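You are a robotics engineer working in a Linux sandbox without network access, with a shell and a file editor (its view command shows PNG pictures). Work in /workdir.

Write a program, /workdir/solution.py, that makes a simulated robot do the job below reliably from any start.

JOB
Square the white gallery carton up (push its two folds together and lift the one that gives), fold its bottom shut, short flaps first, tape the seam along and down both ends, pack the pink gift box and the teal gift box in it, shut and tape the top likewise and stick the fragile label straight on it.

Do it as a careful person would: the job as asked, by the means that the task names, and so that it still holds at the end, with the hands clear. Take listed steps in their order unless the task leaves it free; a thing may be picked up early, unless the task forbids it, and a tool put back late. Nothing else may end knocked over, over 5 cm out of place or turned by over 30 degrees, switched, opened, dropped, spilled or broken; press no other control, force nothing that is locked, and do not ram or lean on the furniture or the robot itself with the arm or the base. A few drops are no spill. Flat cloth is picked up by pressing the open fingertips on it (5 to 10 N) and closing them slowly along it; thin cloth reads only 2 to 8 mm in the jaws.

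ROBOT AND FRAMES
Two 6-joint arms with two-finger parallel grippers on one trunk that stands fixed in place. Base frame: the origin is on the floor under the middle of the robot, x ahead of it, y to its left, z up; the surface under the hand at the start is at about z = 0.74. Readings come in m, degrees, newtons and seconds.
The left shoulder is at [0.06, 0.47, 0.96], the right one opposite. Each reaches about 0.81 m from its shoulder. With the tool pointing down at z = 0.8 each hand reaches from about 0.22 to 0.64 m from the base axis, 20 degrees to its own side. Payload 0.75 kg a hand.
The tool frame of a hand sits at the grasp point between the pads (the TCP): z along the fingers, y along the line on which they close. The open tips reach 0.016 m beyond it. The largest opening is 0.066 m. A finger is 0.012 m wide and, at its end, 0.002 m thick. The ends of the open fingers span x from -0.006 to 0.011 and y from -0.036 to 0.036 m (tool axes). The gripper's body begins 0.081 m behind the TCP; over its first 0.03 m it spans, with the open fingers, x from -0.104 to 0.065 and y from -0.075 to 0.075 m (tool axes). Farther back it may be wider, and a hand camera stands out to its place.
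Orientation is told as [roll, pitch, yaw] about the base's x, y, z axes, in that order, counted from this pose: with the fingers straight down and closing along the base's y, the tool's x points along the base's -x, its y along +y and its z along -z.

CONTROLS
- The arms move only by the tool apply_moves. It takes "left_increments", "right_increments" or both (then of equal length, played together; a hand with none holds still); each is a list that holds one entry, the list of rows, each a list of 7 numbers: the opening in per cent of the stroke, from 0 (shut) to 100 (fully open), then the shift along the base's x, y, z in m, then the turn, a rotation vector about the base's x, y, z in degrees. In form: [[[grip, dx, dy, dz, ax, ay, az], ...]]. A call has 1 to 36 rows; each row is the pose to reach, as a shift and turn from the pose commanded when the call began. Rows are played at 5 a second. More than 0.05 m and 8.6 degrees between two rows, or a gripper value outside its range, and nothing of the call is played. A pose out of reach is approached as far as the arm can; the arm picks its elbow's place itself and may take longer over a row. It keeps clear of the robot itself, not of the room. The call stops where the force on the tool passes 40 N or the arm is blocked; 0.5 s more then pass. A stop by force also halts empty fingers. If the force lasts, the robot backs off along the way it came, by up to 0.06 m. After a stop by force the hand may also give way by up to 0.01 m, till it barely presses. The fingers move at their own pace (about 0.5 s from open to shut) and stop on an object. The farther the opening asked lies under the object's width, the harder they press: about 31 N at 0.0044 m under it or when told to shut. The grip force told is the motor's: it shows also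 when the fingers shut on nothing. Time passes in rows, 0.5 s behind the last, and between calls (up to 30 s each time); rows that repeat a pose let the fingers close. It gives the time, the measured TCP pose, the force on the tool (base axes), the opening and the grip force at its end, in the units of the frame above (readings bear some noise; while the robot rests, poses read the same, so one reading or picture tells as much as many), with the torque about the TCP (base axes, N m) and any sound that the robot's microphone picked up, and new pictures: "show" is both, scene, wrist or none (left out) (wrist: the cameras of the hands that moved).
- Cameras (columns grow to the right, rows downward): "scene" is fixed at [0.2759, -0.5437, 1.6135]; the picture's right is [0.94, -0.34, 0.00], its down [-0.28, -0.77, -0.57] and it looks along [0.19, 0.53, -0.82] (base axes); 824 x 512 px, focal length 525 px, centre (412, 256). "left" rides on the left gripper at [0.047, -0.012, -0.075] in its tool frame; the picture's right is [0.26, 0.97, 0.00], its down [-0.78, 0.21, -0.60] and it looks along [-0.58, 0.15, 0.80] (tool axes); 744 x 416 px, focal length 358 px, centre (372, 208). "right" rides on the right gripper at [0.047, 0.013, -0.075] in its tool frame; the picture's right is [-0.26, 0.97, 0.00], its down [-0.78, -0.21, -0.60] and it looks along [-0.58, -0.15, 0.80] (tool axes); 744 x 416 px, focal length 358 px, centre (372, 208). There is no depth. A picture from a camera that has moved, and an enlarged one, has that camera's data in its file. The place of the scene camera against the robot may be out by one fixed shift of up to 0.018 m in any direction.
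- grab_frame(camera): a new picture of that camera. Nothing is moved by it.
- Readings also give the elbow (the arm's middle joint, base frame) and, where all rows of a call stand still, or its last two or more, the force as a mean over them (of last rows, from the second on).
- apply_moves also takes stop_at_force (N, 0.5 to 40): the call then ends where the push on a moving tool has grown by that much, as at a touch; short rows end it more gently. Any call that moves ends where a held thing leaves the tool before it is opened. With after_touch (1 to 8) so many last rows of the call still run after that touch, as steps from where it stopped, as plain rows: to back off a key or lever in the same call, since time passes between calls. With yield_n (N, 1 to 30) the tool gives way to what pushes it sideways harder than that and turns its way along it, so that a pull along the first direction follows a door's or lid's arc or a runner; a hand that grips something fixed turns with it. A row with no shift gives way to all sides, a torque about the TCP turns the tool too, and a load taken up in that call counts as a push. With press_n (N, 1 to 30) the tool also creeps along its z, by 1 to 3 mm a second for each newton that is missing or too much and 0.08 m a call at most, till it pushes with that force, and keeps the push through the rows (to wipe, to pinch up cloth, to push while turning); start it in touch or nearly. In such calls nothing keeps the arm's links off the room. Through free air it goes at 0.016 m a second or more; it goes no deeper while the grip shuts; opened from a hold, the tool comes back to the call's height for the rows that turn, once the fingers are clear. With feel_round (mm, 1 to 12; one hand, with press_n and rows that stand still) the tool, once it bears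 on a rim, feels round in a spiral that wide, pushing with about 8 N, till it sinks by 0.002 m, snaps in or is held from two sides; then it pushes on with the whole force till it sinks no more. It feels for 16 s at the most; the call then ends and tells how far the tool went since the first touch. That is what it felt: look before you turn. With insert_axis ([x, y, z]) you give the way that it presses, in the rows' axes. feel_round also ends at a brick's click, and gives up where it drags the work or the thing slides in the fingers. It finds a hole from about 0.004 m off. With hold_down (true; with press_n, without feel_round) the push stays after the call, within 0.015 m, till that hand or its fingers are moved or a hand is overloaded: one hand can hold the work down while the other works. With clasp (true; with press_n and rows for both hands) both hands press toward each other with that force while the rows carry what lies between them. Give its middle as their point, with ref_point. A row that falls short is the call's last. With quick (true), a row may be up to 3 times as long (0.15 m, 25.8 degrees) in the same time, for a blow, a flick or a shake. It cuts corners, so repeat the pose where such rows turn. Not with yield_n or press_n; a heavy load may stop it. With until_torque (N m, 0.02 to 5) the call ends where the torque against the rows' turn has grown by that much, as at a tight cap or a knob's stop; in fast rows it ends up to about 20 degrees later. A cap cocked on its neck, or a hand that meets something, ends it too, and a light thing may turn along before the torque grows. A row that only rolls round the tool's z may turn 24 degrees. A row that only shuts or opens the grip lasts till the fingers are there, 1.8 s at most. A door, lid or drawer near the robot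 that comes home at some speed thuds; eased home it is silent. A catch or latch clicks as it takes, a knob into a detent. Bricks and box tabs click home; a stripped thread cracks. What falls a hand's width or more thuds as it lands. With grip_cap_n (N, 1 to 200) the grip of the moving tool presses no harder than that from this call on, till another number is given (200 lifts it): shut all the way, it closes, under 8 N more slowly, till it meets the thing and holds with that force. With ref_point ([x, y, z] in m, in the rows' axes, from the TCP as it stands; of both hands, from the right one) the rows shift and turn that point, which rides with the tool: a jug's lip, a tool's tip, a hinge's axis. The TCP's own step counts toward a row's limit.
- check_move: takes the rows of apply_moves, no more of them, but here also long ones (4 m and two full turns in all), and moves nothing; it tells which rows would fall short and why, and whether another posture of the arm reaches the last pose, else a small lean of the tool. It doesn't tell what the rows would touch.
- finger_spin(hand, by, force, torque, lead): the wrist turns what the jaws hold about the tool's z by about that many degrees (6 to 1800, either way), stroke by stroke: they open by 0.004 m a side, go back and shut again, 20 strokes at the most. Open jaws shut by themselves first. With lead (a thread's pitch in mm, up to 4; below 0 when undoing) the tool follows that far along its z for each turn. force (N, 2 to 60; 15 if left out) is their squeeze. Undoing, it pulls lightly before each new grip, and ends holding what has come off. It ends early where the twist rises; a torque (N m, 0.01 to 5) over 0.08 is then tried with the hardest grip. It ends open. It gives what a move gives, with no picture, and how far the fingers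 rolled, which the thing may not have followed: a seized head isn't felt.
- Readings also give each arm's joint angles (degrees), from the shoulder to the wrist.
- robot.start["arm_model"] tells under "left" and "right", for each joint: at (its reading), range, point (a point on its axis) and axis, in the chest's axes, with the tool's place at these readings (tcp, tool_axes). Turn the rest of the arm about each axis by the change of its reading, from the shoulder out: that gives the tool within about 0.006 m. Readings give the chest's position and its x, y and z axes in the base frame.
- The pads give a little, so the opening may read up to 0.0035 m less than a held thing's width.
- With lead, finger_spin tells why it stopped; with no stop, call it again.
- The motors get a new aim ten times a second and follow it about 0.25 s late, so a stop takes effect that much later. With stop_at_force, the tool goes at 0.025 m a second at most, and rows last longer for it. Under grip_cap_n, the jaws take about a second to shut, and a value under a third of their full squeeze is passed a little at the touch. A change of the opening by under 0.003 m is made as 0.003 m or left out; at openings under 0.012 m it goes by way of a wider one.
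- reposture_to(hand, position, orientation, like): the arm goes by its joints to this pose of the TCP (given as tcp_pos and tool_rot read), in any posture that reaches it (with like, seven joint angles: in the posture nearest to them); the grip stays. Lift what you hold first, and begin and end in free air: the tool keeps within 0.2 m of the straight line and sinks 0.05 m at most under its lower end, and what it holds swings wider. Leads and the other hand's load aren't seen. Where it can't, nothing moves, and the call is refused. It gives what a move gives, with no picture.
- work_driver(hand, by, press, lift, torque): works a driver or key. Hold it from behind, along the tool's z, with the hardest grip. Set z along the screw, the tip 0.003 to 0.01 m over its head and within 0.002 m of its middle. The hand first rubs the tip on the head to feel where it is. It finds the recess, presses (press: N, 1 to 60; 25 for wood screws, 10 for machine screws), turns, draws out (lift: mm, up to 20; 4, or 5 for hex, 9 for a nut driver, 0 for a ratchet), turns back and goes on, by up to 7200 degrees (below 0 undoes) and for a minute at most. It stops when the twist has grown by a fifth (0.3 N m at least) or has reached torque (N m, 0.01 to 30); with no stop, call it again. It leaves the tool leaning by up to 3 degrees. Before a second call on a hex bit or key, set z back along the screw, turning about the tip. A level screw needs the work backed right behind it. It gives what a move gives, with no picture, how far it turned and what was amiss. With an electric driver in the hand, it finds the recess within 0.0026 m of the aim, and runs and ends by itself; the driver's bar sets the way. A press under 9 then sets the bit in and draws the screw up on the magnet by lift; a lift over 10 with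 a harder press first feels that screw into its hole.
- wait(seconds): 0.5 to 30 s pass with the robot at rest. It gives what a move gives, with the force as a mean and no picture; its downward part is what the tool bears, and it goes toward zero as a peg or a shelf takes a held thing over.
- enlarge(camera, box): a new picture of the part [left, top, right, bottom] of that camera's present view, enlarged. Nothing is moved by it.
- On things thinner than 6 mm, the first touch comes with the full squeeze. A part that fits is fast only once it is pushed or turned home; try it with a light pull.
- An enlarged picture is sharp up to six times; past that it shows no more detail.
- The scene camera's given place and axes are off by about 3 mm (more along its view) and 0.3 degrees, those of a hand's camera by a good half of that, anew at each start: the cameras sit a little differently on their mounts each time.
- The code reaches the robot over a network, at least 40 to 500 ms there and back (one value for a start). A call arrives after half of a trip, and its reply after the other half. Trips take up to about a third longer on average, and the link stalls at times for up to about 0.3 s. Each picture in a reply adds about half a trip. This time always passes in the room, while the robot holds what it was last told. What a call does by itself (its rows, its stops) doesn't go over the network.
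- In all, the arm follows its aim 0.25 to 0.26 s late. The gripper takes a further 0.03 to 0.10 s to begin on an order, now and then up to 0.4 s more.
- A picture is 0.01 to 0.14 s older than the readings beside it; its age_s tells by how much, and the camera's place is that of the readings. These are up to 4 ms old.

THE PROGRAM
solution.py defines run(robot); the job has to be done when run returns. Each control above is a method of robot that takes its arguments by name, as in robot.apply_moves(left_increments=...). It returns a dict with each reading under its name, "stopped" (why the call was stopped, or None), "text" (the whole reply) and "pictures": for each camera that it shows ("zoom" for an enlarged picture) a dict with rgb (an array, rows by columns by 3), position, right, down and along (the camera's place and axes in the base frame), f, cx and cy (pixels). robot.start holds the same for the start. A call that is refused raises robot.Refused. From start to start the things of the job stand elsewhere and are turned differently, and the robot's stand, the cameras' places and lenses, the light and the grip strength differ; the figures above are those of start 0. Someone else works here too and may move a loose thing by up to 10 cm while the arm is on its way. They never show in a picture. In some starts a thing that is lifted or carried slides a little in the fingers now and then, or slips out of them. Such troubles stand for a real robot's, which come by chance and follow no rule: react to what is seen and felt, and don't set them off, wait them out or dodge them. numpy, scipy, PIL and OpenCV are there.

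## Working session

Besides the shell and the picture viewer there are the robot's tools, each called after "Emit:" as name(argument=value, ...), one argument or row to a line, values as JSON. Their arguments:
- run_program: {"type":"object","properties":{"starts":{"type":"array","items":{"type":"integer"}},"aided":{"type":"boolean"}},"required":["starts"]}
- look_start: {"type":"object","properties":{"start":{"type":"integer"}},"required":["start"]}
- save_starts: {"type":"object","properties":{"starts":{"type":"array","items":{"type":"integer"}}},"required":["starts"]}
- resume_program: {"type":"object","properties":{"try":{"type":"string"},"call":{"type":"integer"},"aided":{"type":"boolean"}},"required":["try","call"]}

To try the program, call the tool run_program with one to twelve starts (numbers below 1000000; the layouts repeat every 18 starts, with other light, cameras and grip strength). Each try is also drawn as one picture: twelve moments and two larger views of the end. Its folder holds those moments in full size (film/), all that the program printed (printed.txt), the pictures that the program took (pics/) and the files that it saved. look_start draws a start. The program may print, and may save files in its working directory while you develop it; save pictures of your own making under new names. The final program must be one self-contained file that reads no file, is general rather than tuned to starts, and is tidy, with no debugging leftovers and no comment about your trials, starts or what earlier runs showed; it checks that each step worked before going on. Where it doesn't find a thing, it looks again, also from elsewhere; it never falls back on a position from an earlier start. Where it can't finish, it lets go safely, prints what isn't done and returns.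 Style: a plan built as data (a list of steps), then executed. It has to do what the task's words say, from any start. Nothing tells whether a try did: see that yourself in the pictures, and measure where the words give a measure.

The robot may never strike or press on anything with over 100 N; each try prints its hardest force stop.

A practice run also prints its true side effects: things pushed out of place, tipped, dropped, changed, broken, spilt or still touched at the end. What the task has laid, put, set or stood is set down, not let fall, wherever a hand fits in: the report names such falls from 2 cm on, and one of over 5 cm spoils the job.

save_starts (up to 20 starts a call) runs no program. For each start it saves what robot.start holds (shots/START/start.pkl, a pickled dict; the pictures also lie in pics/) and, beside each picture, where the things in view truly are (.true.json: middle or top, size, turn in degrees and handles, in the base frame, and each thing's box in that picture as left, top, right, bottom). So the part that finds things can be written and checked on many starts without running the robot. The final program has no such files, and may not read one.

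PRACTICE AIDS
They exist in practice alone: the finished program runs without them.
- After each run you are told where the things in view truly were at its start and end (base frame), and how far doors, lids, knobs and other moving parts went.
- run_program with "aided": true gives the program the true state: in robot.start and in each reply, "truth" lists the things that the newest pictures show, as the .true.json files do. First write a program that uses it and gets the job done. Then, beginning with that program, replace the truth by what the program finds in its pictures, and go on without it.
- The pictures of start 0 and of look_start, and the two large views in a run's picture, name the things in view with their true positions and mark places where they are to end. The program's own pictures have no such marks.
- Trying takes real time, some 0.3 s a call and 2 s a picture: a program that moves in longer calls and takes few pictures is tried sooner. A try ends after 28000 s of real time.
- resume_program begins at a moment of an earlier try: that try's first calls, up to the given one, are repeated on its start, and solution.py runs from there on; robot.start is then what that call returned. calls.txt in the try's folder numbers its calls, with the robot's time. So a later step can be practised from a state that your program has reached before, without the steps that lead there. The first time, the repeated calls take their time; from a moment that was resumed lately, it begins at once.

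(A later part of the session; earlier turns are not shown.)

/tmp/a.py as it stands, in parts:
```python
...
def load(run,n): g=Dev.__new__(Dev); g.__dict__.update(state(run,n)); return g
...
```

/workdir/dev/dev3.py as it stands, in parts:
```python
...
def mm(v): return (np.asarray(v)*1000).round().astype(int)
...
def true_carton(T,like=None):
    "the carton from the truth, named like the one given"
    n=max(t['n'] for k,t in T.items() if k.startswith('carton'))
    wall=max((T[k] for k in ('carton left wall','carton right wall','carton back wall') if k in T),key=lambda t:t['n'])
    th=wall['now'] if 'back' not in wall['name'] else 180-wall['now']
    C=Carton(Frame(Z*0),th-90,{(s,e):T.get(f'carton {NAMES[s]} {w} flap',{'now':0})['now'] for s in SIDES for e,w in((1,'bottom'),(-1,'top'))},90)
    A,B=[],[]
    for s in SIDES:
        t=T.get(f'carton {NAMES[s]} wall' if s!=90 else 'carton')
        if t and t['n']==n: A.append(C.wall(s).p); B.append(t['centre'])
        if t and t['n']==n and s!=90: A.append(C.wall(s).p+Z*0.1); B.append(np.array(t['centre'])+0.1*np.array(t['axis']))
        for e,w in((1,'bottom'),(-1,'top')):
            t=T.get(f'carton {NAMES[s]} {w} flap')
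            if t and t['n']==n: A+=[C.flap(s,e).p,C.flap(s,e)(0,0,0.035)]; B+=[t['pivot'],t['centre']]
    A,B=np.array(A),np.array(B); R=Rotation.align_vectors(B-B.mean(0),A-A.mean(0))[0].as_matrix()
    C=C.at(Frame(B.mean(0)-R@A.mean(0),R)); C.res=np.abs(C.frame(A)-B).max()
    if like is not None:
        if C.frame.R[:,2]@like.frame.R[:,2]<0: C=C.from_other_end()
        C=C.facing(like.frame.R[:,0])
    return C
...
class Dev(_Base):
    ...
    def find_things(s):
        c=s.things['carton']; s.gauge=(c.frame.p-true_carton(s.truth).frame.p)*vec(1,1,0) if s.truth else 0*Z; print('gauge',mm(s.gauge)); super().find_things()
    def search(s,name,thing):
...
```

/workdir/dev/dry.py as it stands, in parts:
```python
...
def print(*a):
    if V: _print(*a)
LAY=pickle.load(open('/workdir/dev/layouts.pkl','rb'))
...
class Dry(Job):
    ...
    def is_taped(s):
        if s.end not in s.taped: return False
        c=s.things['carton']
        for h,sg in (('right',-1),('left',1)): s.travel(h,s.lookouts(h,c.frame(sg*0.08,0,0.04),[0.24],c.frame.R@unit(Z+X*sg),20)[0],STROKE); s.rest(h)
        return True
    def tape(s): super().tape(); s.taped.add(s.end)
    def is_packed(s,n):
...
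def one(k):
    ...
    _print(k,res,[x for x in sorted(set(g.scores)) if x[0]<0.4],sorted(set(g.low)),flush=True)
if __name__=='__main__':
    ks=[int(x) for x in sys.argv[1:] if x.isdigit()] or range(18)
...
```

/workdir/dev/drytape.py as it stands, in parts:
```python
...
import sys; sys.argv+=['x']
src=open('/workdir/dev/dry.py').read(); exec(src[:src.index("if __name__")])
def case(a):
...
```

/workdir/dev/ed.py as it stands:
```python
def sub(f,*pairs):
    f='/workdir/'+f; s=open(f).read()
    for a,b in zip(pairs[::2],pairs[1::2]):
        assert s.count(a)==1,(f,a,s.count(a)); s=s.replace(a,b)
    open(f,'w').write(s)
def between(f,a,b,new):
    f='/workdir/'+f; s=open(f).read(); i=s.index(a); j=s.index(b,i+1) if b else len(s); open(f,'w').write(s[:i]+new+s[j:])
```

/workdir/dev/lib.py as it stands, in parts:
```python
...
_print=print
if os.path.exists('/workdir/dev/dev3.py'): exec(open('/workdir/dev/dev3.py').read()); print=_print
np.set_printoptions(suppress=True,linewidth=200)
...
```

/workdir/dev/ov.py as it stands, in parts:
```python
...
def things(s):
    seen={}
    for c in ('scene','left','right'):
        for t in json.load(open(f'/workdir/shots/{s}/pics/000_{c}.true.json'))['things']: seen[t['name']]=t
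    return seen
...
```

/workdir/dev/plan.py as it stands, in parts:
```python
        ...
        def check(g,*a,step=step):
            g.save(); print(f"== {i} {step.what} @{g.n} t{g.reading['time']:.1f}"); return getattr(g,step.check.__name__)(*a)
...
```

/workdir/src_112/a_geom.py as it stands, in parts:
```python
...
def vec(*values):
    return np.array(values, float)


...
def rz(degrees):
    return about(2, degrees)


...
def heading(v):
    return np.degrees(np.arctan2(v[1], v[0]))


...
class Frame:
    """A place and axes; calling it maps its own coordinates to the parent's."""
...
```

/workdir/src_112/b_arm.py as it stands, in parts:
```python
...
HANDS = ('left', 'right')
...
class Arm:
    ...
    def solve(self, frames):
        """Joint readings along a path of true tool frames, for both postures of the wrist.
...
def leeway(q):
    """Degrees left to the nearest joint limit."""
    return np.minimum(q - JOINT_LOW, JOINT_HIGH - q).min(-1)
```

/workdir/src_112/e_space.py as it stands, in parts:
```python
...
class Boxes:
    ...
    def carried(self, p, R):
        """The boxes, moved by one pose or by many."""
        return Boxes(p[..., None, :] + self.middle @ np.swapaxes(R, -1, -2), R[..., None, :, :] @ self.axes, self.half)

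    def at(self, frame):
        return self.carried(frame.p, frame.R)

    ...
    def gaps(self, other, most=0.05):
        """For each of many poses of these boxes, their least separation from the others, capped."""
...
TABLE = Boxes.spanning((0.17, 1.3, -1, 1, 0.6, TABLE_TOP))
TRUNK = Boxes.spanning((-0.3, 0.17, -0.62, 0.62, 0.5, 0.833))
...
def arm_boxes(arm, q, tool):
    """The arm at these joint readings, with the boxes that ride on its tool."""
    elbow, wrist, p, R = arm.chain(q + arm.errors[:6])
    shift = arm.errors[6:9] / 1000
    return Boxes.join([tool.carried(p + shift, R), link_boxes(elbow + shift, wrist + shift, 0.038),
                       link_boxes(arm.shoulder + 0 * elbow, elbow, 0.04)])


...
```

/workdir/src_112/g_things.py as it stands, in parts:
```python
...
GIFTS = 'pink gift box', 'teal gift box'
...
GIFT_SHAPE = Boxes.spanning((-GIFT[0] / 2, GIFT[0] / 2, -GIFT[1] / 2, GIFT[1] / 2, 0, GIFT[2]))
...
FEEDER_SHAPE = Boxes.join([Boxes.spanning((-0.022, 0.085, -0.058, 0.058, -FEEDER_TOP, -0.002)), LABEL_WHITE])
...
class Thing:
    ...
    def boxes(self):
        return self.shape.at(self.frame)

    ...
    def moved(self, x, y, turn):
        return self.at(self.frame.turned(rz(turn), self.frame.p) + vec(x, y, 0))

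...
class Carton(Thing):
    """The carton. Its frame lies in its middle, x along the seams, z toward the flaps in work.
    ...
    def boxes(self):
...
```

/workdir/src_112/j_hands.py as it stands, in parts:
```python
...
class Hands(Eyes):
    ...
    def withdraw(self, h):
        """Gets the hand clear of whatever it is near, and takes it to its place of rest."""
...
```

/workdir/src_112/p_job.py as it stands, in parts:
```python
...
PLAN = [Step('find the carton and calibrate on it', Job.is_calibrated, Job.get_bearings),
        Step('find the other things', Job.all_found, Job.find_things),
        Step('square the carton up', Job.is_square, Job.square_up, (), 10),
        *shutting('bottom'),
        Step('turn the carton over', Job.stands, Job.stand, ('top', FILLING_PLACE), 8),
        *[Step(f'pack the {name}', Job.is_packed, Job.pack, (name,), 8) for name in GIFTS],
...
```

```bash
cd /workdir; cat src/k_square.py; python3 - <<'E'
import pickle,numpy as np
L=pickle.load(open('dev/layouts.pkl','rb'))
for k in range(18):
    T=L[k]; c=np.array(T['carton']['centre'])
    print(k,c[:2],*[f"{n[:4]}{((np.array(T[n]['centre'])-c)[:2]*1000).round().astype(int)}{T[n]['yaw']:.0f}" for n in ('pink gift box','teal gift box','fragile label','red tape gun')])
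E
grep -h gauge runs/106*/log.txt runs/112*/log.txt | tr '\n' ' '
```

```text
# -------------------------------------------------------- squaring the carton

FLAT = -76    # under this skew, the carton counts as flat


class Squaring(Hands):
    """Opens the flat carton and sets it square."""

    def is_square(self):
        return abs(self.see('carton').skew) < 11

    def square_up(self):
        carton, place = self.things['carton'], self.handy_place()
        if carton.skew >= FLAT:
            with contextlib.suppress(NoPosture):
                return self.push_wall()
        elif carton.base().near(place, 0.014, 5):
            return self.lift_fold()
        try:
            self.slide(place, {'left': 0.03, 'right': 0.24})
        except NoPosture:
            self.slide(Frame(place.p, carton.base().R), {HANDS[int(carton.frame.p[1] < 0)]: 0.17})

    def handy_place(self):
        """A place for the carton's base, near its own, with the open end toward the left arm and room to unfold."""
        carton = self.things['carton']
        ys = np.clip(max(carton.base().p[1], -0.1) + vec(0, -0.02, 0.02, -0.035, 0.04, -0.05, 0.07, -0.07), -0.17, -0.02)
        places = [Frame(vec(0.46, y, carton.base().p[2]), rz(np.interp(y, (-0.17, -0.02), (-23, -10)))) for y in ys]
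        return max(places, key=lambda place: min(0.004, *(
            self.room('carton', [place @ shape.base().inverse() @ shape.frame], shape)
            for shape in (carton.sheared(-88), carton.sheared(45)))))

    def slide(self, place, spots):
        """Presses the lying carton flat and drags it; each hand's fingertip is so far from the left fold."""
        def on(base, angle, h, yaw, pitch, height=0.0):
            point = vec(-0.03 * (len(spots) - 1), LENGTH / 2 - max(0, spots[h] - WIDTH), CARD + height)
            return touching(base(point - rx(-angle) @ Y * min(spots[h], WIDTH)), base.R @ aimed(yaw, pitch))

        def sliding_the_carton(*option):
            base, angle = self.things['carton'].base(), self.things['carton'].skew + 90
            return [on(base, angle, *option, 0.04), on(base, angle, *option, 0.004), on(base, 0, *option), on(place, 0, *option)]

        options = self.close_in('carton', *[Way(h, sliding_the_carton, [
            (h, -yaw * self.arms[h].side, pitch) for pitch in (25, 40, 55) for yaw in (45, 20, 70)], 0.0) for h in spots])
        carton = self.things['carton']
        base, angles = carton.base(), np.linspace(carton.skew + 90, 0, 5)
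        self.move(0.008, **{o[0]: [on(base, angle, *o, 0.004) for angle in angles] for o in options})
        self.move(0.004, hold=1, **{o[0]: self.pressing(o[0], on(base, 0, *o), -Z * 8) for o in options})
        drags = {}
        for o in options:
            height = np.clip(self.pose(o[0]).p[2] - on(base, 0, *o).p[2], -0.005, 0.003)
            frames = [on(base.toward(place, t), 0, *o, height) for t in np.linspace(0, 1, 6)]
            way = frames[-1].p - frames[0].p
            force = 3 * way / (np.linalg.norm(way) + 0.01) - Z * 9
            drags[o[0]] = [self.pressing(o[0], frame, force) for frame in frames]
        self.move(0.005, 2, 1, **drags)
        self.move(0.008, **{o[0]: [self.pose(o[0]) + Z * 0.005] + [on(place, angle, *o, 0.02) for angle in angles[::-1]]
                            for o in options})
        self.things['carton'] = carton.at(place @ base.inverse() @ carton.frame)

    def scoop(self, x, angle, radius=0.127, out=0.004):
        """The right hand, with its lower finger under the wall that rises at this angle to the free fold."""
        base = self.things['carton'].base()
        point = vec(x, -LENGTH / 2, 0) + rx(-angle) @ vec(0, -radius, -out)
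        return placed(base(point), base.R @ rx(45) @ DOWN, fingertip(-1))

    def lift_fold(self):
        """The left hand holds the lower layer down by the ledge that its longer flap leaves;
        the right one gets a finger under the fold that gives and swings it up toward the other."""
        def pin(roll, y, x, z):
            base = self.things['carton'].base()
            return touching(base(x - CREASE[0] - FLAP, y, z - CARD), base.R @ aimed(0, 42, roll))

        def under(radius, z):
            return self.scoop(-0.1, 0, radius, CARD - z)

        def pinning_the_ledge(*where):
            return [pin(*where, -0.016, 0.04), pin(*where, 0, 0.005)]

        def lifting_the_fold():
            return [under(0.155, 0.04), under(0.131, 0.001), self.scoop(-0.1, 35), self.scoop(-0.1, 70)]

        _, where = self.close_in('carton', Way('right', lifting_the_fold, [()], STROKE), Way(
            'left', pinning_the_ledge, [(roll, y) for y in (-0.02, -0.005, 0.01) for roll in (90, -90)], 0.0))
        self.move(0.01, left=pin(*where, -0.015, 0.008), right=under(0.148, 0.008))
        self.settle('left', 'right')
        self.press('left', pin(*where, -0.015, 0), -Z * 4)
        self.feel_down('right', self.pressing('right', under(0.148, -0.001), -Z * 6, fingertip(-1)))
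        left, right = self.tip_height('left'), self.pose('right')(fingertip(-1))[2] - TABLE_TOP
        self.move(0.004, left=pin(*where, -0.012, left + 0.006), right=under(0.146, right + 0.001))
        self.settle('left')
        self.go('left', pin(*where, 0.001, left + 0.006), 0.003, hold=1)
        self.press('left', self.pose('left') - Z * (self.tip_height('left') - left - 0.003), -Z * 4)
        print('ledge', mm([left, right]), round((self.tip_height('left') - left) * 1000, 1))
        if not 0.0015 < self.tip_height('left') - left < 0.0052:
            raise Trouble('the finger has missed the lower flap')
        self.go('right', under(0.13, right + 0.001), 0.003)
        self.go('right', [self.scoop(-0.1, angle) for angle in range(10, 71, 10)], 0.01, hold=3)
        self.go('right', [self.scoop(-0.1, angle) for angle in range(60, 14, -5)] + [self.scoop(-0.1, 15, 0.17)], 0.01)
        self.things['carton'] = self.things['carton'].sheared(-63)
        self.lift_off('left', 0.015)
        self.go('left', pin(*where, -0.016, 0.04))

    def push_wall(self):
        """With the lower flap held down, pushes the short wall far past upright, since it springs back."""
        def pin(lean, pitch, roll, y, x=0.0, z=0.0):
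            base = self.things['carton'].base()
            return touching(base(x - 0.111, y, z), base.R @ rx(-lean) @ aimed(0, pitch, roll))

        def holding_the_flap(*option):
            return [pin(*option, -0.022, 0.05), pin(*option, -0.014, 0.012), pin(*option)]

        def pushing_the_wall():
            start = self.things['carton'].skew + 90
            return ([self.scoop(-0.02, start, 0.15, 0.02), self.scoop(-0.02, start, 0.127, 0.015)]
                    + [self.scoop(-0.02, angle) for angle in np.linspace(start, 145, 20)])

        options = [(lean, pitch, roll, y) for y in (-0.02, 0, 0.02) for lean in (0, 12) for pitch in (48, 52)
                   for roll in (0, 90, -90)]
        where, _ = self.close_in('carton', Way('left', holding_the_flap, options, 0.0),
                                 Way('right', pushing_the_wall, [()], STROKE))
        self.go('left', [pin(*where, -0.014, 0.012), pin(*where, 0, 0.008)], 0.008)
        self.press('left', pin(*where), -Z * 8)
        self.go('right', pushing_the_wall()[1:], 0.015)
        self.call('wait', seconds=4)
        self.go('right', [self.scoop(-0.02, angle) for angle in range(140, 74, -5)] + [self.scoop(-0.02, 75, 0.15, 0.04)], 0.012)
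        self.things['carton'] = self.things['carton'].sheared(-5)
        self.lift_off('left', 0.012)
        self.go('left', pin(*where, -0.022, 0.05))
0 [ 0.47  -0.123] pink[-105  281]-86 teal[ 28 265]-96 frag[121 291]-96 red [  35 -400]8
1 [ 0.52 -0.17] pink[-111  260]-75 teal[  8 284]-74 frag[128 277]-89 red [  27 -427]-5
2 [ 0.52 -0.12] pink[-112  237]-95 teal[ 28 279]-75 frag[127 260]-91 red [  38 -416]1
3 [ 0.42 -0.02] pink[-113  275]-101 teal[ 18 281]-112 frag[120 283]-86 red [  35 -400]8
4 [ 0.419 -0.072] pink[-115  285]-76 teal[ -2 242]-101 frag[112 293]-100 red [  35 -400]8
5 [ 0.42 -0.12] pink[-90 259]-87 teal[ -6 247]-99 frag[102 278]-79 red [  42 -385]-2
6 [ 0.47 -0.02] pink[-91 240]-93 teal[  3 249]-105 frag[115 280]-93 red [  33 -433]10
7 [ 0.42 -0.02] pink[-118  285]-81 teal[-12 251]-88 frag[122 273]-86 red [  35 -400]8
8 [ 0.42 -0.02] pink[-116  243]-79 teal[ 14 290]-120 frag[128 282]-82 red [  35 -400]8
9 [ 0.47 -0.12] pink[-90 241]-83 teal[  7 254]-87 frag[114 268]-88 red [  35 -400]8
10 [ 0.47 -0.07] pink[-86 281]-86 teal[  0 279]-83 frag[116 273]-84 red [  35 -400]8
11 [ 0.42 -0.07] pink[-113  251]-75 teal[ -6 248]-98 frag[128 279]-85 red [  35 -400]8
12 [ 0.467 -0.122] pink[-83 257]-81 teal[  8 292]-82 frag[128 273]-95 red [  35 -400]8
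13 [ 0.42 -0.17] pink[-99 281]-72 teal[  0 263]-92 frag[104 267]-70 red [  35 -400]8
14 [ 0.52 -0.12] pink[-100  256]-100 teal[  7 268]-85 frag[118 278]-85 red [  35 -400]8
15 [ 0.42 -0.12] pink[-109  265]-89 teal[ 15 278]-94 frag[116 262]-86 red [  35 -400]8
16 [ 0.42 -0.02] pink[-114  245]-108 teal[ 10 277]-107 frag[130 274]-86 red [  35 -400]8
17 [ 0.42 -0.07] pink[-90 238]-72 teal[  3 260]-93 frag[134 260]-90 red [  35 -400]8
gauge [0 2 0] gauge [-6  0  0] gauge [ 5 -4  0] gauge [-4 -1  0] gauge [0 1 0] gauge [-6  4  0] gauge [0 0 0] gauge [-5  2  0] gauge [ 1 -2  0] gauge [-2  3  0] gauge [-2  0  0] gauge [-4  0  0] gauge [-1  1  0] gauge [-8  4  0] gauge [ 2 -1  0] gauge [2 2 0] gauge [1 2 0] gauge [-7  2  0] gauge [ 0 -2  0] 
```

```bash
cd /workdir; cat > dev/mc.py <<'E'
"dry runs on random layouts: mc.py first last [v] [w]"
import sys
_args=[int(x) for x in sys.argv[1:] if x.isdigit()]
src=open('/workdir/dev/dry.py').read(); exec(src[:src.index("if __name__")])
_Dry=Dry
def layout(k):
    r=np.random.default_rng(k); U=r.uniform
    c=np.array([*[(.47,-.12),(.52,-.17),(.52,-.12),(.42,-.02),(.42,-.07),(.42,-.12),(.47,-.02),(.47,-.07),(.42,-.17),(.47,-.17),(.52,-.07)][r.integers(11)],.742])
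    c[:2]+=U(-.01,.008),U(-.006,.006)
    def t(x,y,z,yaw): return dict(centre=np.array([c[0]+U(*x)/1000,c[1]+U(*y)/1000,z]),yaw=U(*yaw))
    while 1:
        T={'carton':dict(centre=c,yaw=-90+U(-1,1)),'pink gift box':t((-120,-80),(235,290),.757,(-110,-70)),'teal gift box':t((-15,30),(240,292),.757,(-120,-72)),
           'fragile label':t((100,135),(258,295),.815,(-100,-70)),'red tape gun':t((20,45),(-435,-385),.769,(-22,12))}
        B=[GIFT_SHAPE.at(Frame([*T[n]['centre'][:2],.74],rz(T[n]['yaw']))) for n in GIFTS]+[FEEDER_SHAPE.at(Frame(T['fragile label']['centre'],rz(T['fragile label']['yaw']+90)))]
        if min(a.carried(np.zeros((1,3)),np.eye(3)[None]).gaps(b)[0] for a,b in itertools.combinations(B,2))>0.012: return T
class Dry(_Dry):
    def __init__(s,k):
        LAY[0]=layout(k); super().__init__(0); s.r=np.random.default_rng(k+1000)
        if V:
            for n,t in LAY[0].items(): _print(n,mm(t['centre']),round(t['yaw']))
    def jolt(s,d,a,bias=(0,0,0)): s.things['carton']=s.things['carton'].moved(*(np.array(bias)+s.r.uniform(-1,1,3)*(d,d,a)))
    def carry(s,p): super().carry(p); s.jolt(0.005,2)
    def fold_long_flaps(s): super().fold_long_flaps(); s.jolt(0.004,2.5,(0.005,0.005,-0.5))
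    def tip_over(s): super().tip_over(); s.jolt(0.015,8)
    def push_wall(s): super().push_wall(); s.jolt(0.005,3)
    def stick_label(s):
        c=s.things['carton']
        if s.r.uniform()<0.3: s.things['carton']=Carton(c.frame,c.skew,c.flaps,(c.front+180)%360)
        super().stick_label()
if __name__=='__main__':
    import multiprocessing as mp
    if len(_args)==1: one(_args[0])
    else:
        with mp.Pool(2) as p: p.map(one,range(*_args),1)
E
sed -i "s/    n=max(t\['n'\] for k,t in T.items() if k.startswith('carton'))/    n=max((t['n'] for k,t in T.items() if k.startswith('carton') and 'leaflet' not in k))/" dev/dev3.py
python3 - <<'E'
exec(open('/workdir/dev/ed.py').read())
sub('dev/dev3.py',"        c=s.things['carton']; s.gauge=(c.frame.p-true_carton(s.truth).frame.p)*vec(1,1,0) if s.truth else 0*Z; print('gauge',mm(s.gauge)); super().find_things()",
"""        c=s.things['carton']
        try: s.gauge=(c.frame.p-true_carton(s.truth).frame.p)*vec(1,1,0); print('gauge',mm(s.gauge))
        except Exception: pass
        super().find_things()""")
E
time timeout 550 python3 dev/mc.py 0 60 > /tmp/mc.txt 2>&1; grep -v "^[0-9]* ok" /tmp/mc.txt | cut -c1-170; grep -c " ok" /tmp/mc.txt
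```

```text
0 stick the label on: the left hand has no posture for taking the label ['stick_label:29', 'stick_label:145', 'close_in:29', 'approach:58', 'approach:77', 'choose:64'] [(
5 stick the label on: the left hand has no posture for dabbing the label ['stick_label:29', 'stick_label:165', 'approach:58', 'approach:77', 'choose:64'] [(0.16, 'laying_
11 stick the label on: the left hand has no posture for laying the label ['stick_label:29', 'stick_label:144', 'choose:64'] [] []
18 stick the label on: the left hand has no posture for dabbing the label ['stick_label:29', 'stick_label:165', 'approach:58', 'approach:77', 'choose:64'] [(0.26, 'relayi
22 pack the pink gift box: the left hand has no posture for relaying a box ['pack:48', 'relay:68', 'close_in:29', 'approach:58', 'approach:77', 'choose:64'] [(0.37, 'fold
23 stick the label on: the left hand has no posture for dabbing the label ['stick_label:29', 'stick_label:165', 'approach:58', 'approach:77', 'choose:64'] [(0.16, 'laying
28 pack the teal gift box: the left hand has no posture for relaying a box ['pack:48', 'relay:68', 'close_in:29', 'approach:58', 'approach:77', 'choose:64'] [(0.36, 'layi
33 pack the teal gift box: the left hand has no posture for relaying a box ['pack:48', 'relay:68', 'close_in:29', 'approach:58', 'approach:77', 'choose:64'] [(0.29, 'fold
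35 stick the label on: the left hand has no posture for taking the label ['stick_label:29', 'stick_label:145', 'close_in:29', 'approach:58', 'approach:77', 'choose:64'] [
37 stick the label on: the left hand has no posture for dabbing the label ['stick_label:29', 'stick_label:165', 'approach:58', 'approach:77', 'choose:64'] [(0.21, 'laying
38 pack the teal gift box: the left hand has no posture for relaying a box ['pack:48', 'relay:68', 'close_in:29', 'approach:58', 'approach:77', 'choose:64'] [] []
47 pack the teal gift box: the left hand has no posture for relaying a box ['pack:48', 'relay:68', 'close_in:29', 'approach:58', 'approach:77', 'choose:64'] [] ['slide:58
48 pack the teal gift box: the left hand has no posture for relaying a box ['pack:48', 'relay:68', 'close_in:29', 'approach:58', 'approach:77', 'choose:64'] [] []
50 stick the label on: the left hand has no posture for dabbing the label ['stick_label:29', 'stick_label:165', 'approach:58', 'approach:77', 'choose:64'] [(0.07, 'laying
55 pack the teal gift box: the left hand has no posture for relaying a box ['pack:48', 'relay:68', 'close_in:29', 'approach:58', 'approach:77', 'choose:64'] [] ['push_wal
58 pack the teal gift box: the left hand has no posture for relaying a box ['pack:48', 'relay:68', 'close_in:29', 'approach:58', 'approach:77', 'choose:64'] [(0.22, 'fold
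59 pack the teal gift box: the left hand has no posture for relaying a box ['pack:48', 'relay:68', 'close_in:29', 'approach:58', 'approach:77', 'choose:64'] [(0.38, 'fold
43
real	4m53.388s
user	8m57.732s
sys	0m3.874s
```

```bash
cd /workdir; grep -o "'[a-z_]*:[0-9]* [lr]-[a-z ]* -\?[0-9]*'" /tmp/mc.txt | tr -d "'" | awk '{v=$NF; $NF=""; n[$0]++; if(!($0 in m)||v<m[$0])m[$0]=v} END{for(k in n)print n[k],k,m[k]}' | sort -rn; cat > /tmp/a.py <<'E'
import sys; sys.argv+=['x']
src0=open("/workdir/dev/mc.py").read(); exec(src0[:src0.rindex("if __name__")])
from collections import Counter
def reasons(g,h,frames,opening,ignore,skip=2):
    tool=g.tool(h,opening,skip); whole=g.tool(h,opening)
    parts={'trunk':TRUNK,'table':TABLE,**{n:t.boxes() for n,t in g.things.items() if n not in ignore}}
    q=sorted(g.arms[h].solve(frames),key=lambda q:-np.nan_to_num(leeway(q),nan=-99).min())[0]
    if not np.isfinite(q).all(): return -99,'reach%d'%np.argmax(~np.isfinite(q).all(1))
    if leeway(q).min()<1: return -50,'limit%d'%np.argmin(leeway(q))
    if q[:,2].min()<22: return -40,'stretch%d'%np.argmin(q[:,2])
    b=arm_boxes(g.arms[h],q,tool); d={n:b.gaps(p,0.02) for n,p in parts.items()}; n=min(d,key=lambda n:d[n].min())
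    return round(d[n].min()*1000),f'{n}{np.argmin(d[n])}'
def f(k):
    g=Dry(k); g.scores=[]
    try:
        for st in PLAN[2:]:
            for a in range(7):
                if getattr(g,st.check.__name__)(*st.arguments): break
                getattr(g,st.act.__name__)(*st.arguments)
                for h in HANDS: g.withdraw(h)
    except Trouble as e:
        tb=e.__traceback__
        while tb.tb_next: tb=tb.tb_next
        L=tb.tb_frame.f_locals; R=[(reasons(g,L['h'],L['path'](*o),L['opening'],L['ignore']),[x for x in o if not isinstance(x,Frame)]) for o in L['options']]
        _print(k,e,len(R),Counter(r[0][1] for r in R).most_common(5),sorted(R,reverse=True)[:2],{n[:4]:(mm(t.frame.p[:2]).tolist(),round(heading(t.frame.R[:,0]))) for n,t in g.things.items() if n not in('board','gun','label')},flush=True)
import multiprocessing as mp
with mp.Pool(2) as p: p.map(f,[0,35,5,18,23,11,22,28,33,38,47,48,55,58,59],1)
E
python3 /tmp/a.py | sed 's/the left hand has no posture for //'
```

```text
13 slide:59 l-teal gift box  -15
13 slide:58 l-teal gift box  -20
13 slide:58 l-pink gift box  -21
13 push_wall:125 l-trunk  3
11 slide:59 l-pink gift box  -17
3 stick_label:145 l-trunk  2
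3 slide:50 l-pink gift box  -9
3 push_wall:125 l-pink gift box  1
2 slide:59 l-feeder  -11
1 withdraw:108 l-feeder  -4
1 tape:127 l-feeder  1
1 steady_carton:228 l-feeder  -1
1 slide:58 l-feeder  -11
1 carry:56 r-pink gift box  2
0 taking the label 2 [('carton0', 2)] [((-5, 'carton0'), [-90]), ((-29, 'carton0'), [90])] {'feed': ([593, 83], 16), 'cart': ([424, -145], 135)}
35 taking the label 2 [('limit1', 2)] [((-50, 'limit1'), [90]), ((-50, 'limit1'), [-90])] {'feed': ([647, 99], 19), 'cart': ([427, -145], 133)}
5 dabbing the label 16 [('trunk0', 16)] [((20, 'trunk0'), [0, 65, 180]), ((20, 'trunk0'), [0, 65, 90])] {'feed': ([597, 197], 3), 'cart': ([432, -140], 131)}
18 dabbing the label 16 [('trunk0', 16)] [((20, 'trunk0'), [0, 65, 180]), ((20, 'trunk0'), [0, 65, 90])] {'feed': ([573, 119], -6), 'cart': ([427, -151], 132)}
23 dabbing the label 16 [('trunk0', 16)] [((20, 'trunk0'), [0, 65, 180]), ((20, 'trunk0'), [0, 65, 90])] {'feed': ([586, 146], -8), 'cart': ([426, -143], 131)}
11 laying the label 2 [('trunk0', 2)] [((20, 'trunk0'), [90]), ((20, 'trunk0'), [-90])] {'feed': ([632, 108], 10), 'cart': ([429, -147], 129)}
22 relaying a box 0 [] [] {'pink': ([312, 114], -76), 'teal': ([436, 68], -93), 'feed': ([535, 85], 4), 'cart': ([444, -268], 114)}
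28 relaying a box 120 [('feeder1', 73), ('reach0', 15), ('reach3', 14), ('limit1', 12), ('limit4', 6)] [((-1, 'feeder1'), [0, 40, -0.04]), ((-1, 'feeder1'), [0, 40, -0.04])] {'teal': ([504, 201], -82), 'feed': ([587, 221], 15), 'cart': ([436, -270], 115)}
33 relaying a box 120 [('feeder1', 53), ('reach0', 45), ('reach3', 14), ('limit4', 5), ('limit1', 3)] [((4, 'feeder1'), [0, 40, -0.04]), ((4, 'feeder1'), [0, 40, -0.04])] {'teal': ([480, 85], -95), 'feed': ([579, 95], -7), 'cart': ([437, -271], 113)}
38 relaying a box 120 [('feeder1', 58), ('reach0', 36), ('reach3', 14), ('limit1', 6), ('limit4', 6)] [((-1, 'feeder1'), [0, 40, -0.04]), ((-1, 'feeder1'), [0, 40, -0.04])] {'teal': ([522, 145], -97), 'feed': ([619, 143], 12), 'cart': ([436, -268], 114)}
47 relaying a box 120 [('reach0', 72), ('limit1', 48)] [((-50, 'limit1'), [0, 40, 0.04]), ((-50, 'limit1'), [0, 40, 0.04])] {'teal': ([547, 96], -111), 'feed': ([650, 117], 7), 'cart': ([444, -274], 115)}
48 relaying a box 120 [('reach0', 51), ('feeder1', 50), ('reach3', 13), ('limit4', 4), ('limit1', 2)] [((-4, 'feeder1'), [0, 10, -0.02]), ((-4, 'feeder1'), [0, 10, -0.02])] {'teal': ([529, 110], -110), 'feed': ([624, 91], 4), 'cart': ([444, -267], 117)}
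58 relaying a box 120 [('feeder1', 72), ('reach0', 15), ('reach3', 14), ('limit1', 12), ('limit4', 6)] [((0, 'feeder1'), [180, 10, -0.04]), ((0, 'feeder1'), [180, 10, -0.04])] {'teal': ([435, 117], -87), 'feed': ([529, 141], 15), 'cart': ([444, -273], 115)}
59 relaying a box 120 [('feeder1', 53), ('reach0', 48), ('reach3', 14), ('limit4', 5)] [((-4, 'feeder1'), [0, 10, -0.04]), ((-4, 'feeder1'), [0, 10, -0.04])] {'teal': ([454, 71], -75), 'feed': ([540, 110], -7), 'cart': ([437, -266], 115)}
55 relaying a box 120 [('feeder1', 53), ('reach0', 42), ('reach3', 14), ('limit1', 6), ('limit4', 5)] [((-3, 'feeder1'), [180, 10, 0]), ((-3, 'feeder1'), [180, 10, 0])] {'teal': ([553, 170], -96), 'feed': ([638, 207], -9), 'cart': ([442, -267], 115)}
```

```bash
cd /workdir; ls; ls dev src; wc -l src/*; cat src/o_pack.py
```

```text
__pycache__
dev
pics
runs
shots
solution.py
src
src_098
src_106
src_112
start0
dev:
cal1.py
cal2.py
cal3.py
dev3.py
devrig.py
dry.py
drytape.py
ed.py
evalc.py
evalg.py
grid.py
kin.py
last
layouts.pkl
lib.py
log
mc.py
mk
mklay.py
mont.py
old
ov.py
ovl.py
plan.py
resume.txt
rig.py
see
sum
t.py
tr.py
x1.py
x2.py
x3.py
x4.py

src:
a_geom.py
b_arm.py
c_view.py
d_rig.py
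e_space.py
f_mover.py
g_things.py
h_sight.py
i_eyes.py
j_hands.py
k_square.py
l_turn.py
m_fold.py
n_tape.py
o_pack.py
p_job.py
   147 src/a_geom.py
   110 src/b_arm.py
    83 src/c_view.py
   205 src/d_rig.py
   171 src/e_space.py
    85 src/f_mover.py
   234 src/g_things.py
   170 src/h_sight.py
   233 src/i_eyes.py
   109 src/j_hands.py
   131 src/k_square.py
   112 src/l_turn.py
   134 src/m_fold.py
   248 src/n_tape.py
   170 src/o_pack.py
    94 src/p_job.py
  2436 total


# --------------------------------------------------------- packing and label

GENTLE_GRIP = 12
FLOOR = -0.045    # the inside of the shut bottom, in the carton's frame
RELAY_PLACES = [Frame(vec(0.41, y, TABLE_TOP), rz(-55)) for y in (-0.05, -0.03, -0.07)]    # both hands reach these
LABEL_PINCH = 0.017


def gift_grip(turn, pitch, along, depth):
    return placed(rz(turn) @ vec(along, 0, GIFT[2] - depth), aimed(turn, pitch), TIP)


class Packing(Taping):
    """Puts the gift boxes crosswise on the carton's floor, and the label on its top."""

    def __init__(self, robot):
        super().__init__(robot)
        self.contents = {}    # gift box: its place along the carton
        self.label_laid = False

    def in_carton(self, name):
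        return (np.abs(self.things['carton'].frame.local(self.things[name].frame.p)[:2]) < vec(LENGTH, WIDTH) / 2).all()

    def is_packed(self, name):
        carton = self.see('carton')
        if self.in_carton(name):
            floor = carton.frame(grid((-0.09, 0.09), (-0.06, 0.06), 0.005) + Z * (FLOOR + GIFT[2]))
            view = self.look('right', name, floor.mean(0), 0.3, Z, 15)
            self.rest('right')
            share = view.likeness(self.things[name].colour, view.project(floor)[None]).mean()
            print('share', name, round(share, 2))
            if share > 0.08:
                fit = self.match(self.things[name], [view])
                box = self.things.pop(name)
                self.contents[name] = carton.frame.local((fit.thing if fit.sure() else box).frame.p)[0]
                return True
        self.see(name)
        return False

    def pack(self, name):
        try:
            self.put_in(name)
        except NoPosture:
            if self.held:
                raise
            self.relay(name)

    def take_gift(self, h, name, above, grip):
        self.go(h, above.toward(grip, 0.55))
        self.settle(h)
        self.go(h, grip, 0.01)
        self.take(h, name, (GIFT[1] - 0.006, GIFT[1] + 0.003), GENTLE_GRIP)

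    def relay(self, name):
        """Moves a gift box to where the right hand can take it."""
        def relaying_a_box(turn, pitch, along, place):
            grip = gift_grip(turn, pitch, along, 0.02)
            here, there = self.things[name].frame @ grip, place @ Frame(Z * 0, rz(-turn)) @ grip
            return [here + Z * 0.06, here, here + Z * 0.045, there + Z * 0.045, there + Z * 0.001, there + Z * 0.06]

        def options():
            return [(turn, pitch, along, place) for place in RELAY_PLACES if self.room(name, [place]) > 0.012
                    for along in (0, -0.02, 0.02, -0.04, 0.04) for pitch in (20, 10, 30, 40) for turn in (0, 180)]

        h = 'left' if self.things[name].frame.p[1] > -0.12 else 'right'
        path = relaying_a_box(*self.close_in(name, Way(h, relaying_a_box, options, STROKE))[0])
        self.take_gift(h, name, *path[:2])
        self.go(h, path[2:4])
        self.go(h, path[4], 0.008)
        self.release(h, STROKE)
        self.go(h, path[5])

    def put_in(self, name):
        """The first box goes toward the end whose flap stands straighter, the second one beside it."""
        carton = self.things['carton']
        if self.contents:
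            first, = self.contents.values()
            x = first - np.sign(first) * (GIFT[1] + 0.01)
        else:
            x = -0.042 if carton.flaps[0, 1] > carton.flaps[180, 1] else 0.042

        def inside(turn, x, height):
            return carton.frame @ Frame(vec(x, 0, FLOOR + height), ry(-310 * x) @ rz(-90 - turn))

        def packing_a_box(turn):
            grip = gift_grip(turn, 23, 0.035, 0.013)
            here = self.things[name].frame @ grip
            way = [inside(turn, *place) @ grip for place in ((0, 0.19), (0, 0.05), (x, 0.045), (x, 0.008 + abs(x) / 7))]
            return [here + Z * 0.06, here, here + Z * 0.2] + way

        (turn,), = self.close_in(name, Way('right', packing_a_box, [(0,), (180,)], STROKE, ('carton',)))
        path = packing_a_box(turn)
        self.take_gift('right', name, *path[:2])
        self.go('right', path[2:4])
        self.settle('right')
        self.go('right', path[4], 0.01)
        self.go('right', path[5:], 0.005, turn=2)
        self.release('right', 0.062, carton.frame @ Frame(vec(x, 0, FLOOR), rz(-90 - turn)))
        self.go('right', path[5:2:-1], 0.01)

    def label_place(self):
        """On the front flap, along the seam."""
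        carton = self.things['carton']
        return carton.level() @ Frame(vec(0, 0.028 * sind(carton.front), LID), rz(180))

    def is_labelled(self):
        self.see('carton')
        if not self.label_laid:
            return False
        place = self.label_place()
        self.things['label'] = Thing(place + Z * 0.0015, LABEL_SHAPE, 'red', LABEL_BAND)
        return self.see('label').frame.near(place, 0.03, 10)

    def stick_label(self):
        """Takes the label by the end that stands out of its feeder, lets the other end touch down and
        lowers it in an arc; then dabs it down."""
        def pinch(roll, out=0.0):
            frame = self.things['feeder'].frame
            return placed(frame(LABEL_PINCH - LABEL_END - out, 0, 0), frame.R @ aimed(0, 80, roll), TIP)

        def lay(roll, angle):
            place = self.label_place()
            point = X * LABEL_END + ry(angle) @ X * (LABEL_PINCH - 2 * LABEL_END + 0.001)
            return placed(place(point), place.R @ aimed(0, 65, roll), TIP)

        def taking_the_label(roll):
            return [pinch(roll, 0.05), pinch(roll), pinch(roll, 0.04) + Z * 0.05]

        def laying_the_label(roll):
            return [lay(roll, 39) + Z * 0.05, lay(roll, 39), lay(roll, 5), lay(roll, 5) - self.label_place().R[:, 0] * 0.035]

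        def dab(yaw, pitch, roll, x, height=0.0):
            place = self.label_place()
            return touching(place(x, 0, height), place.R @ aimed(yaw, pitch, roll))

        def dabbing_the_label(*option):
            return [dab(*option, 0.04, 0.03), dab(*option, 0.04), dab(*option, -0.048)]

        if self.label_laid:
            raise Trouble('the label does not lie straight on the carton')
        if 'left' not in self.held:
            rolls = [option for _, option, _ in self.choose('left', laying_the_label, [(90,), (-90,)], 0.008, ('carton',))]
            (roll,), = self.close_in('feeder', Way('left', taking_the_label, rolls, 0.024))
            self.go('left', pinch(roll), 0.01)
            self.settle('left')
            self.go('left', 0.0, hold=3, options={'grip_cap_n': FULL_GRIP})
            label = Thing(self.things['feeder'].frame, LABEL_SHAPE)
            self.hold('left', 'label', label, label.frame.inverse() @ self.aim('left'))
            self.go('left', pinch(roll, 0.01) + Z * 0.01, 0.004)
            self.go('left', [pinch(roll, 0.04) + Z * 0.05, pinch(roll, 0.04) + Z * 0.1], 0.008)
        roll = 90 * np.sign(self.held['left'].grip.R[2, 1] * aimed(0, 80, 90)[2, 1])
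        self.approach('left', laying_the_label, [(roll,)], None, ('carton',))
        self.glance('carton', 'left')
        self.go('left', lay(roll, 39) + Z * 0.012, 0.01)
        self.settle('left')
        self.go('left', [lay(roll, angle) for angle in (39, 34, 28, 22, 16, 10)], 0.004)
        self.settle('left', tries=1)
        self.go('left', lay(roll, 5), 0.004)
        self.label_laid = True
        self.release('left', 0.008, self.label_place())
        self.go('left', [lay(roll, 5) + self.label_place().R @ vec(-back, 0, up)
                         for back, up in ((0.012, 0), (0.035, 0.003), (0.045, 0.03))], 0.003)
        where = self.approach('left', dabbing_the_label, [
            (yaw, pitch, turn) for pitch in (55, 65) for yaw in (0, -15) for turn in (0, 180, 90, -90)], 0.0, ('carton', 'label'))
        self.glance('carton', 'left')
        for x in (0.04, 0.01, -0.02, -0.048):
            self.go('left', [dab(*where, x, 0.018), dab(*where, x, 0.004), self.pressing('left', dab(*where, x), -Z * 6),
                             dab(*where, x, 0.018)], 0.004)
```

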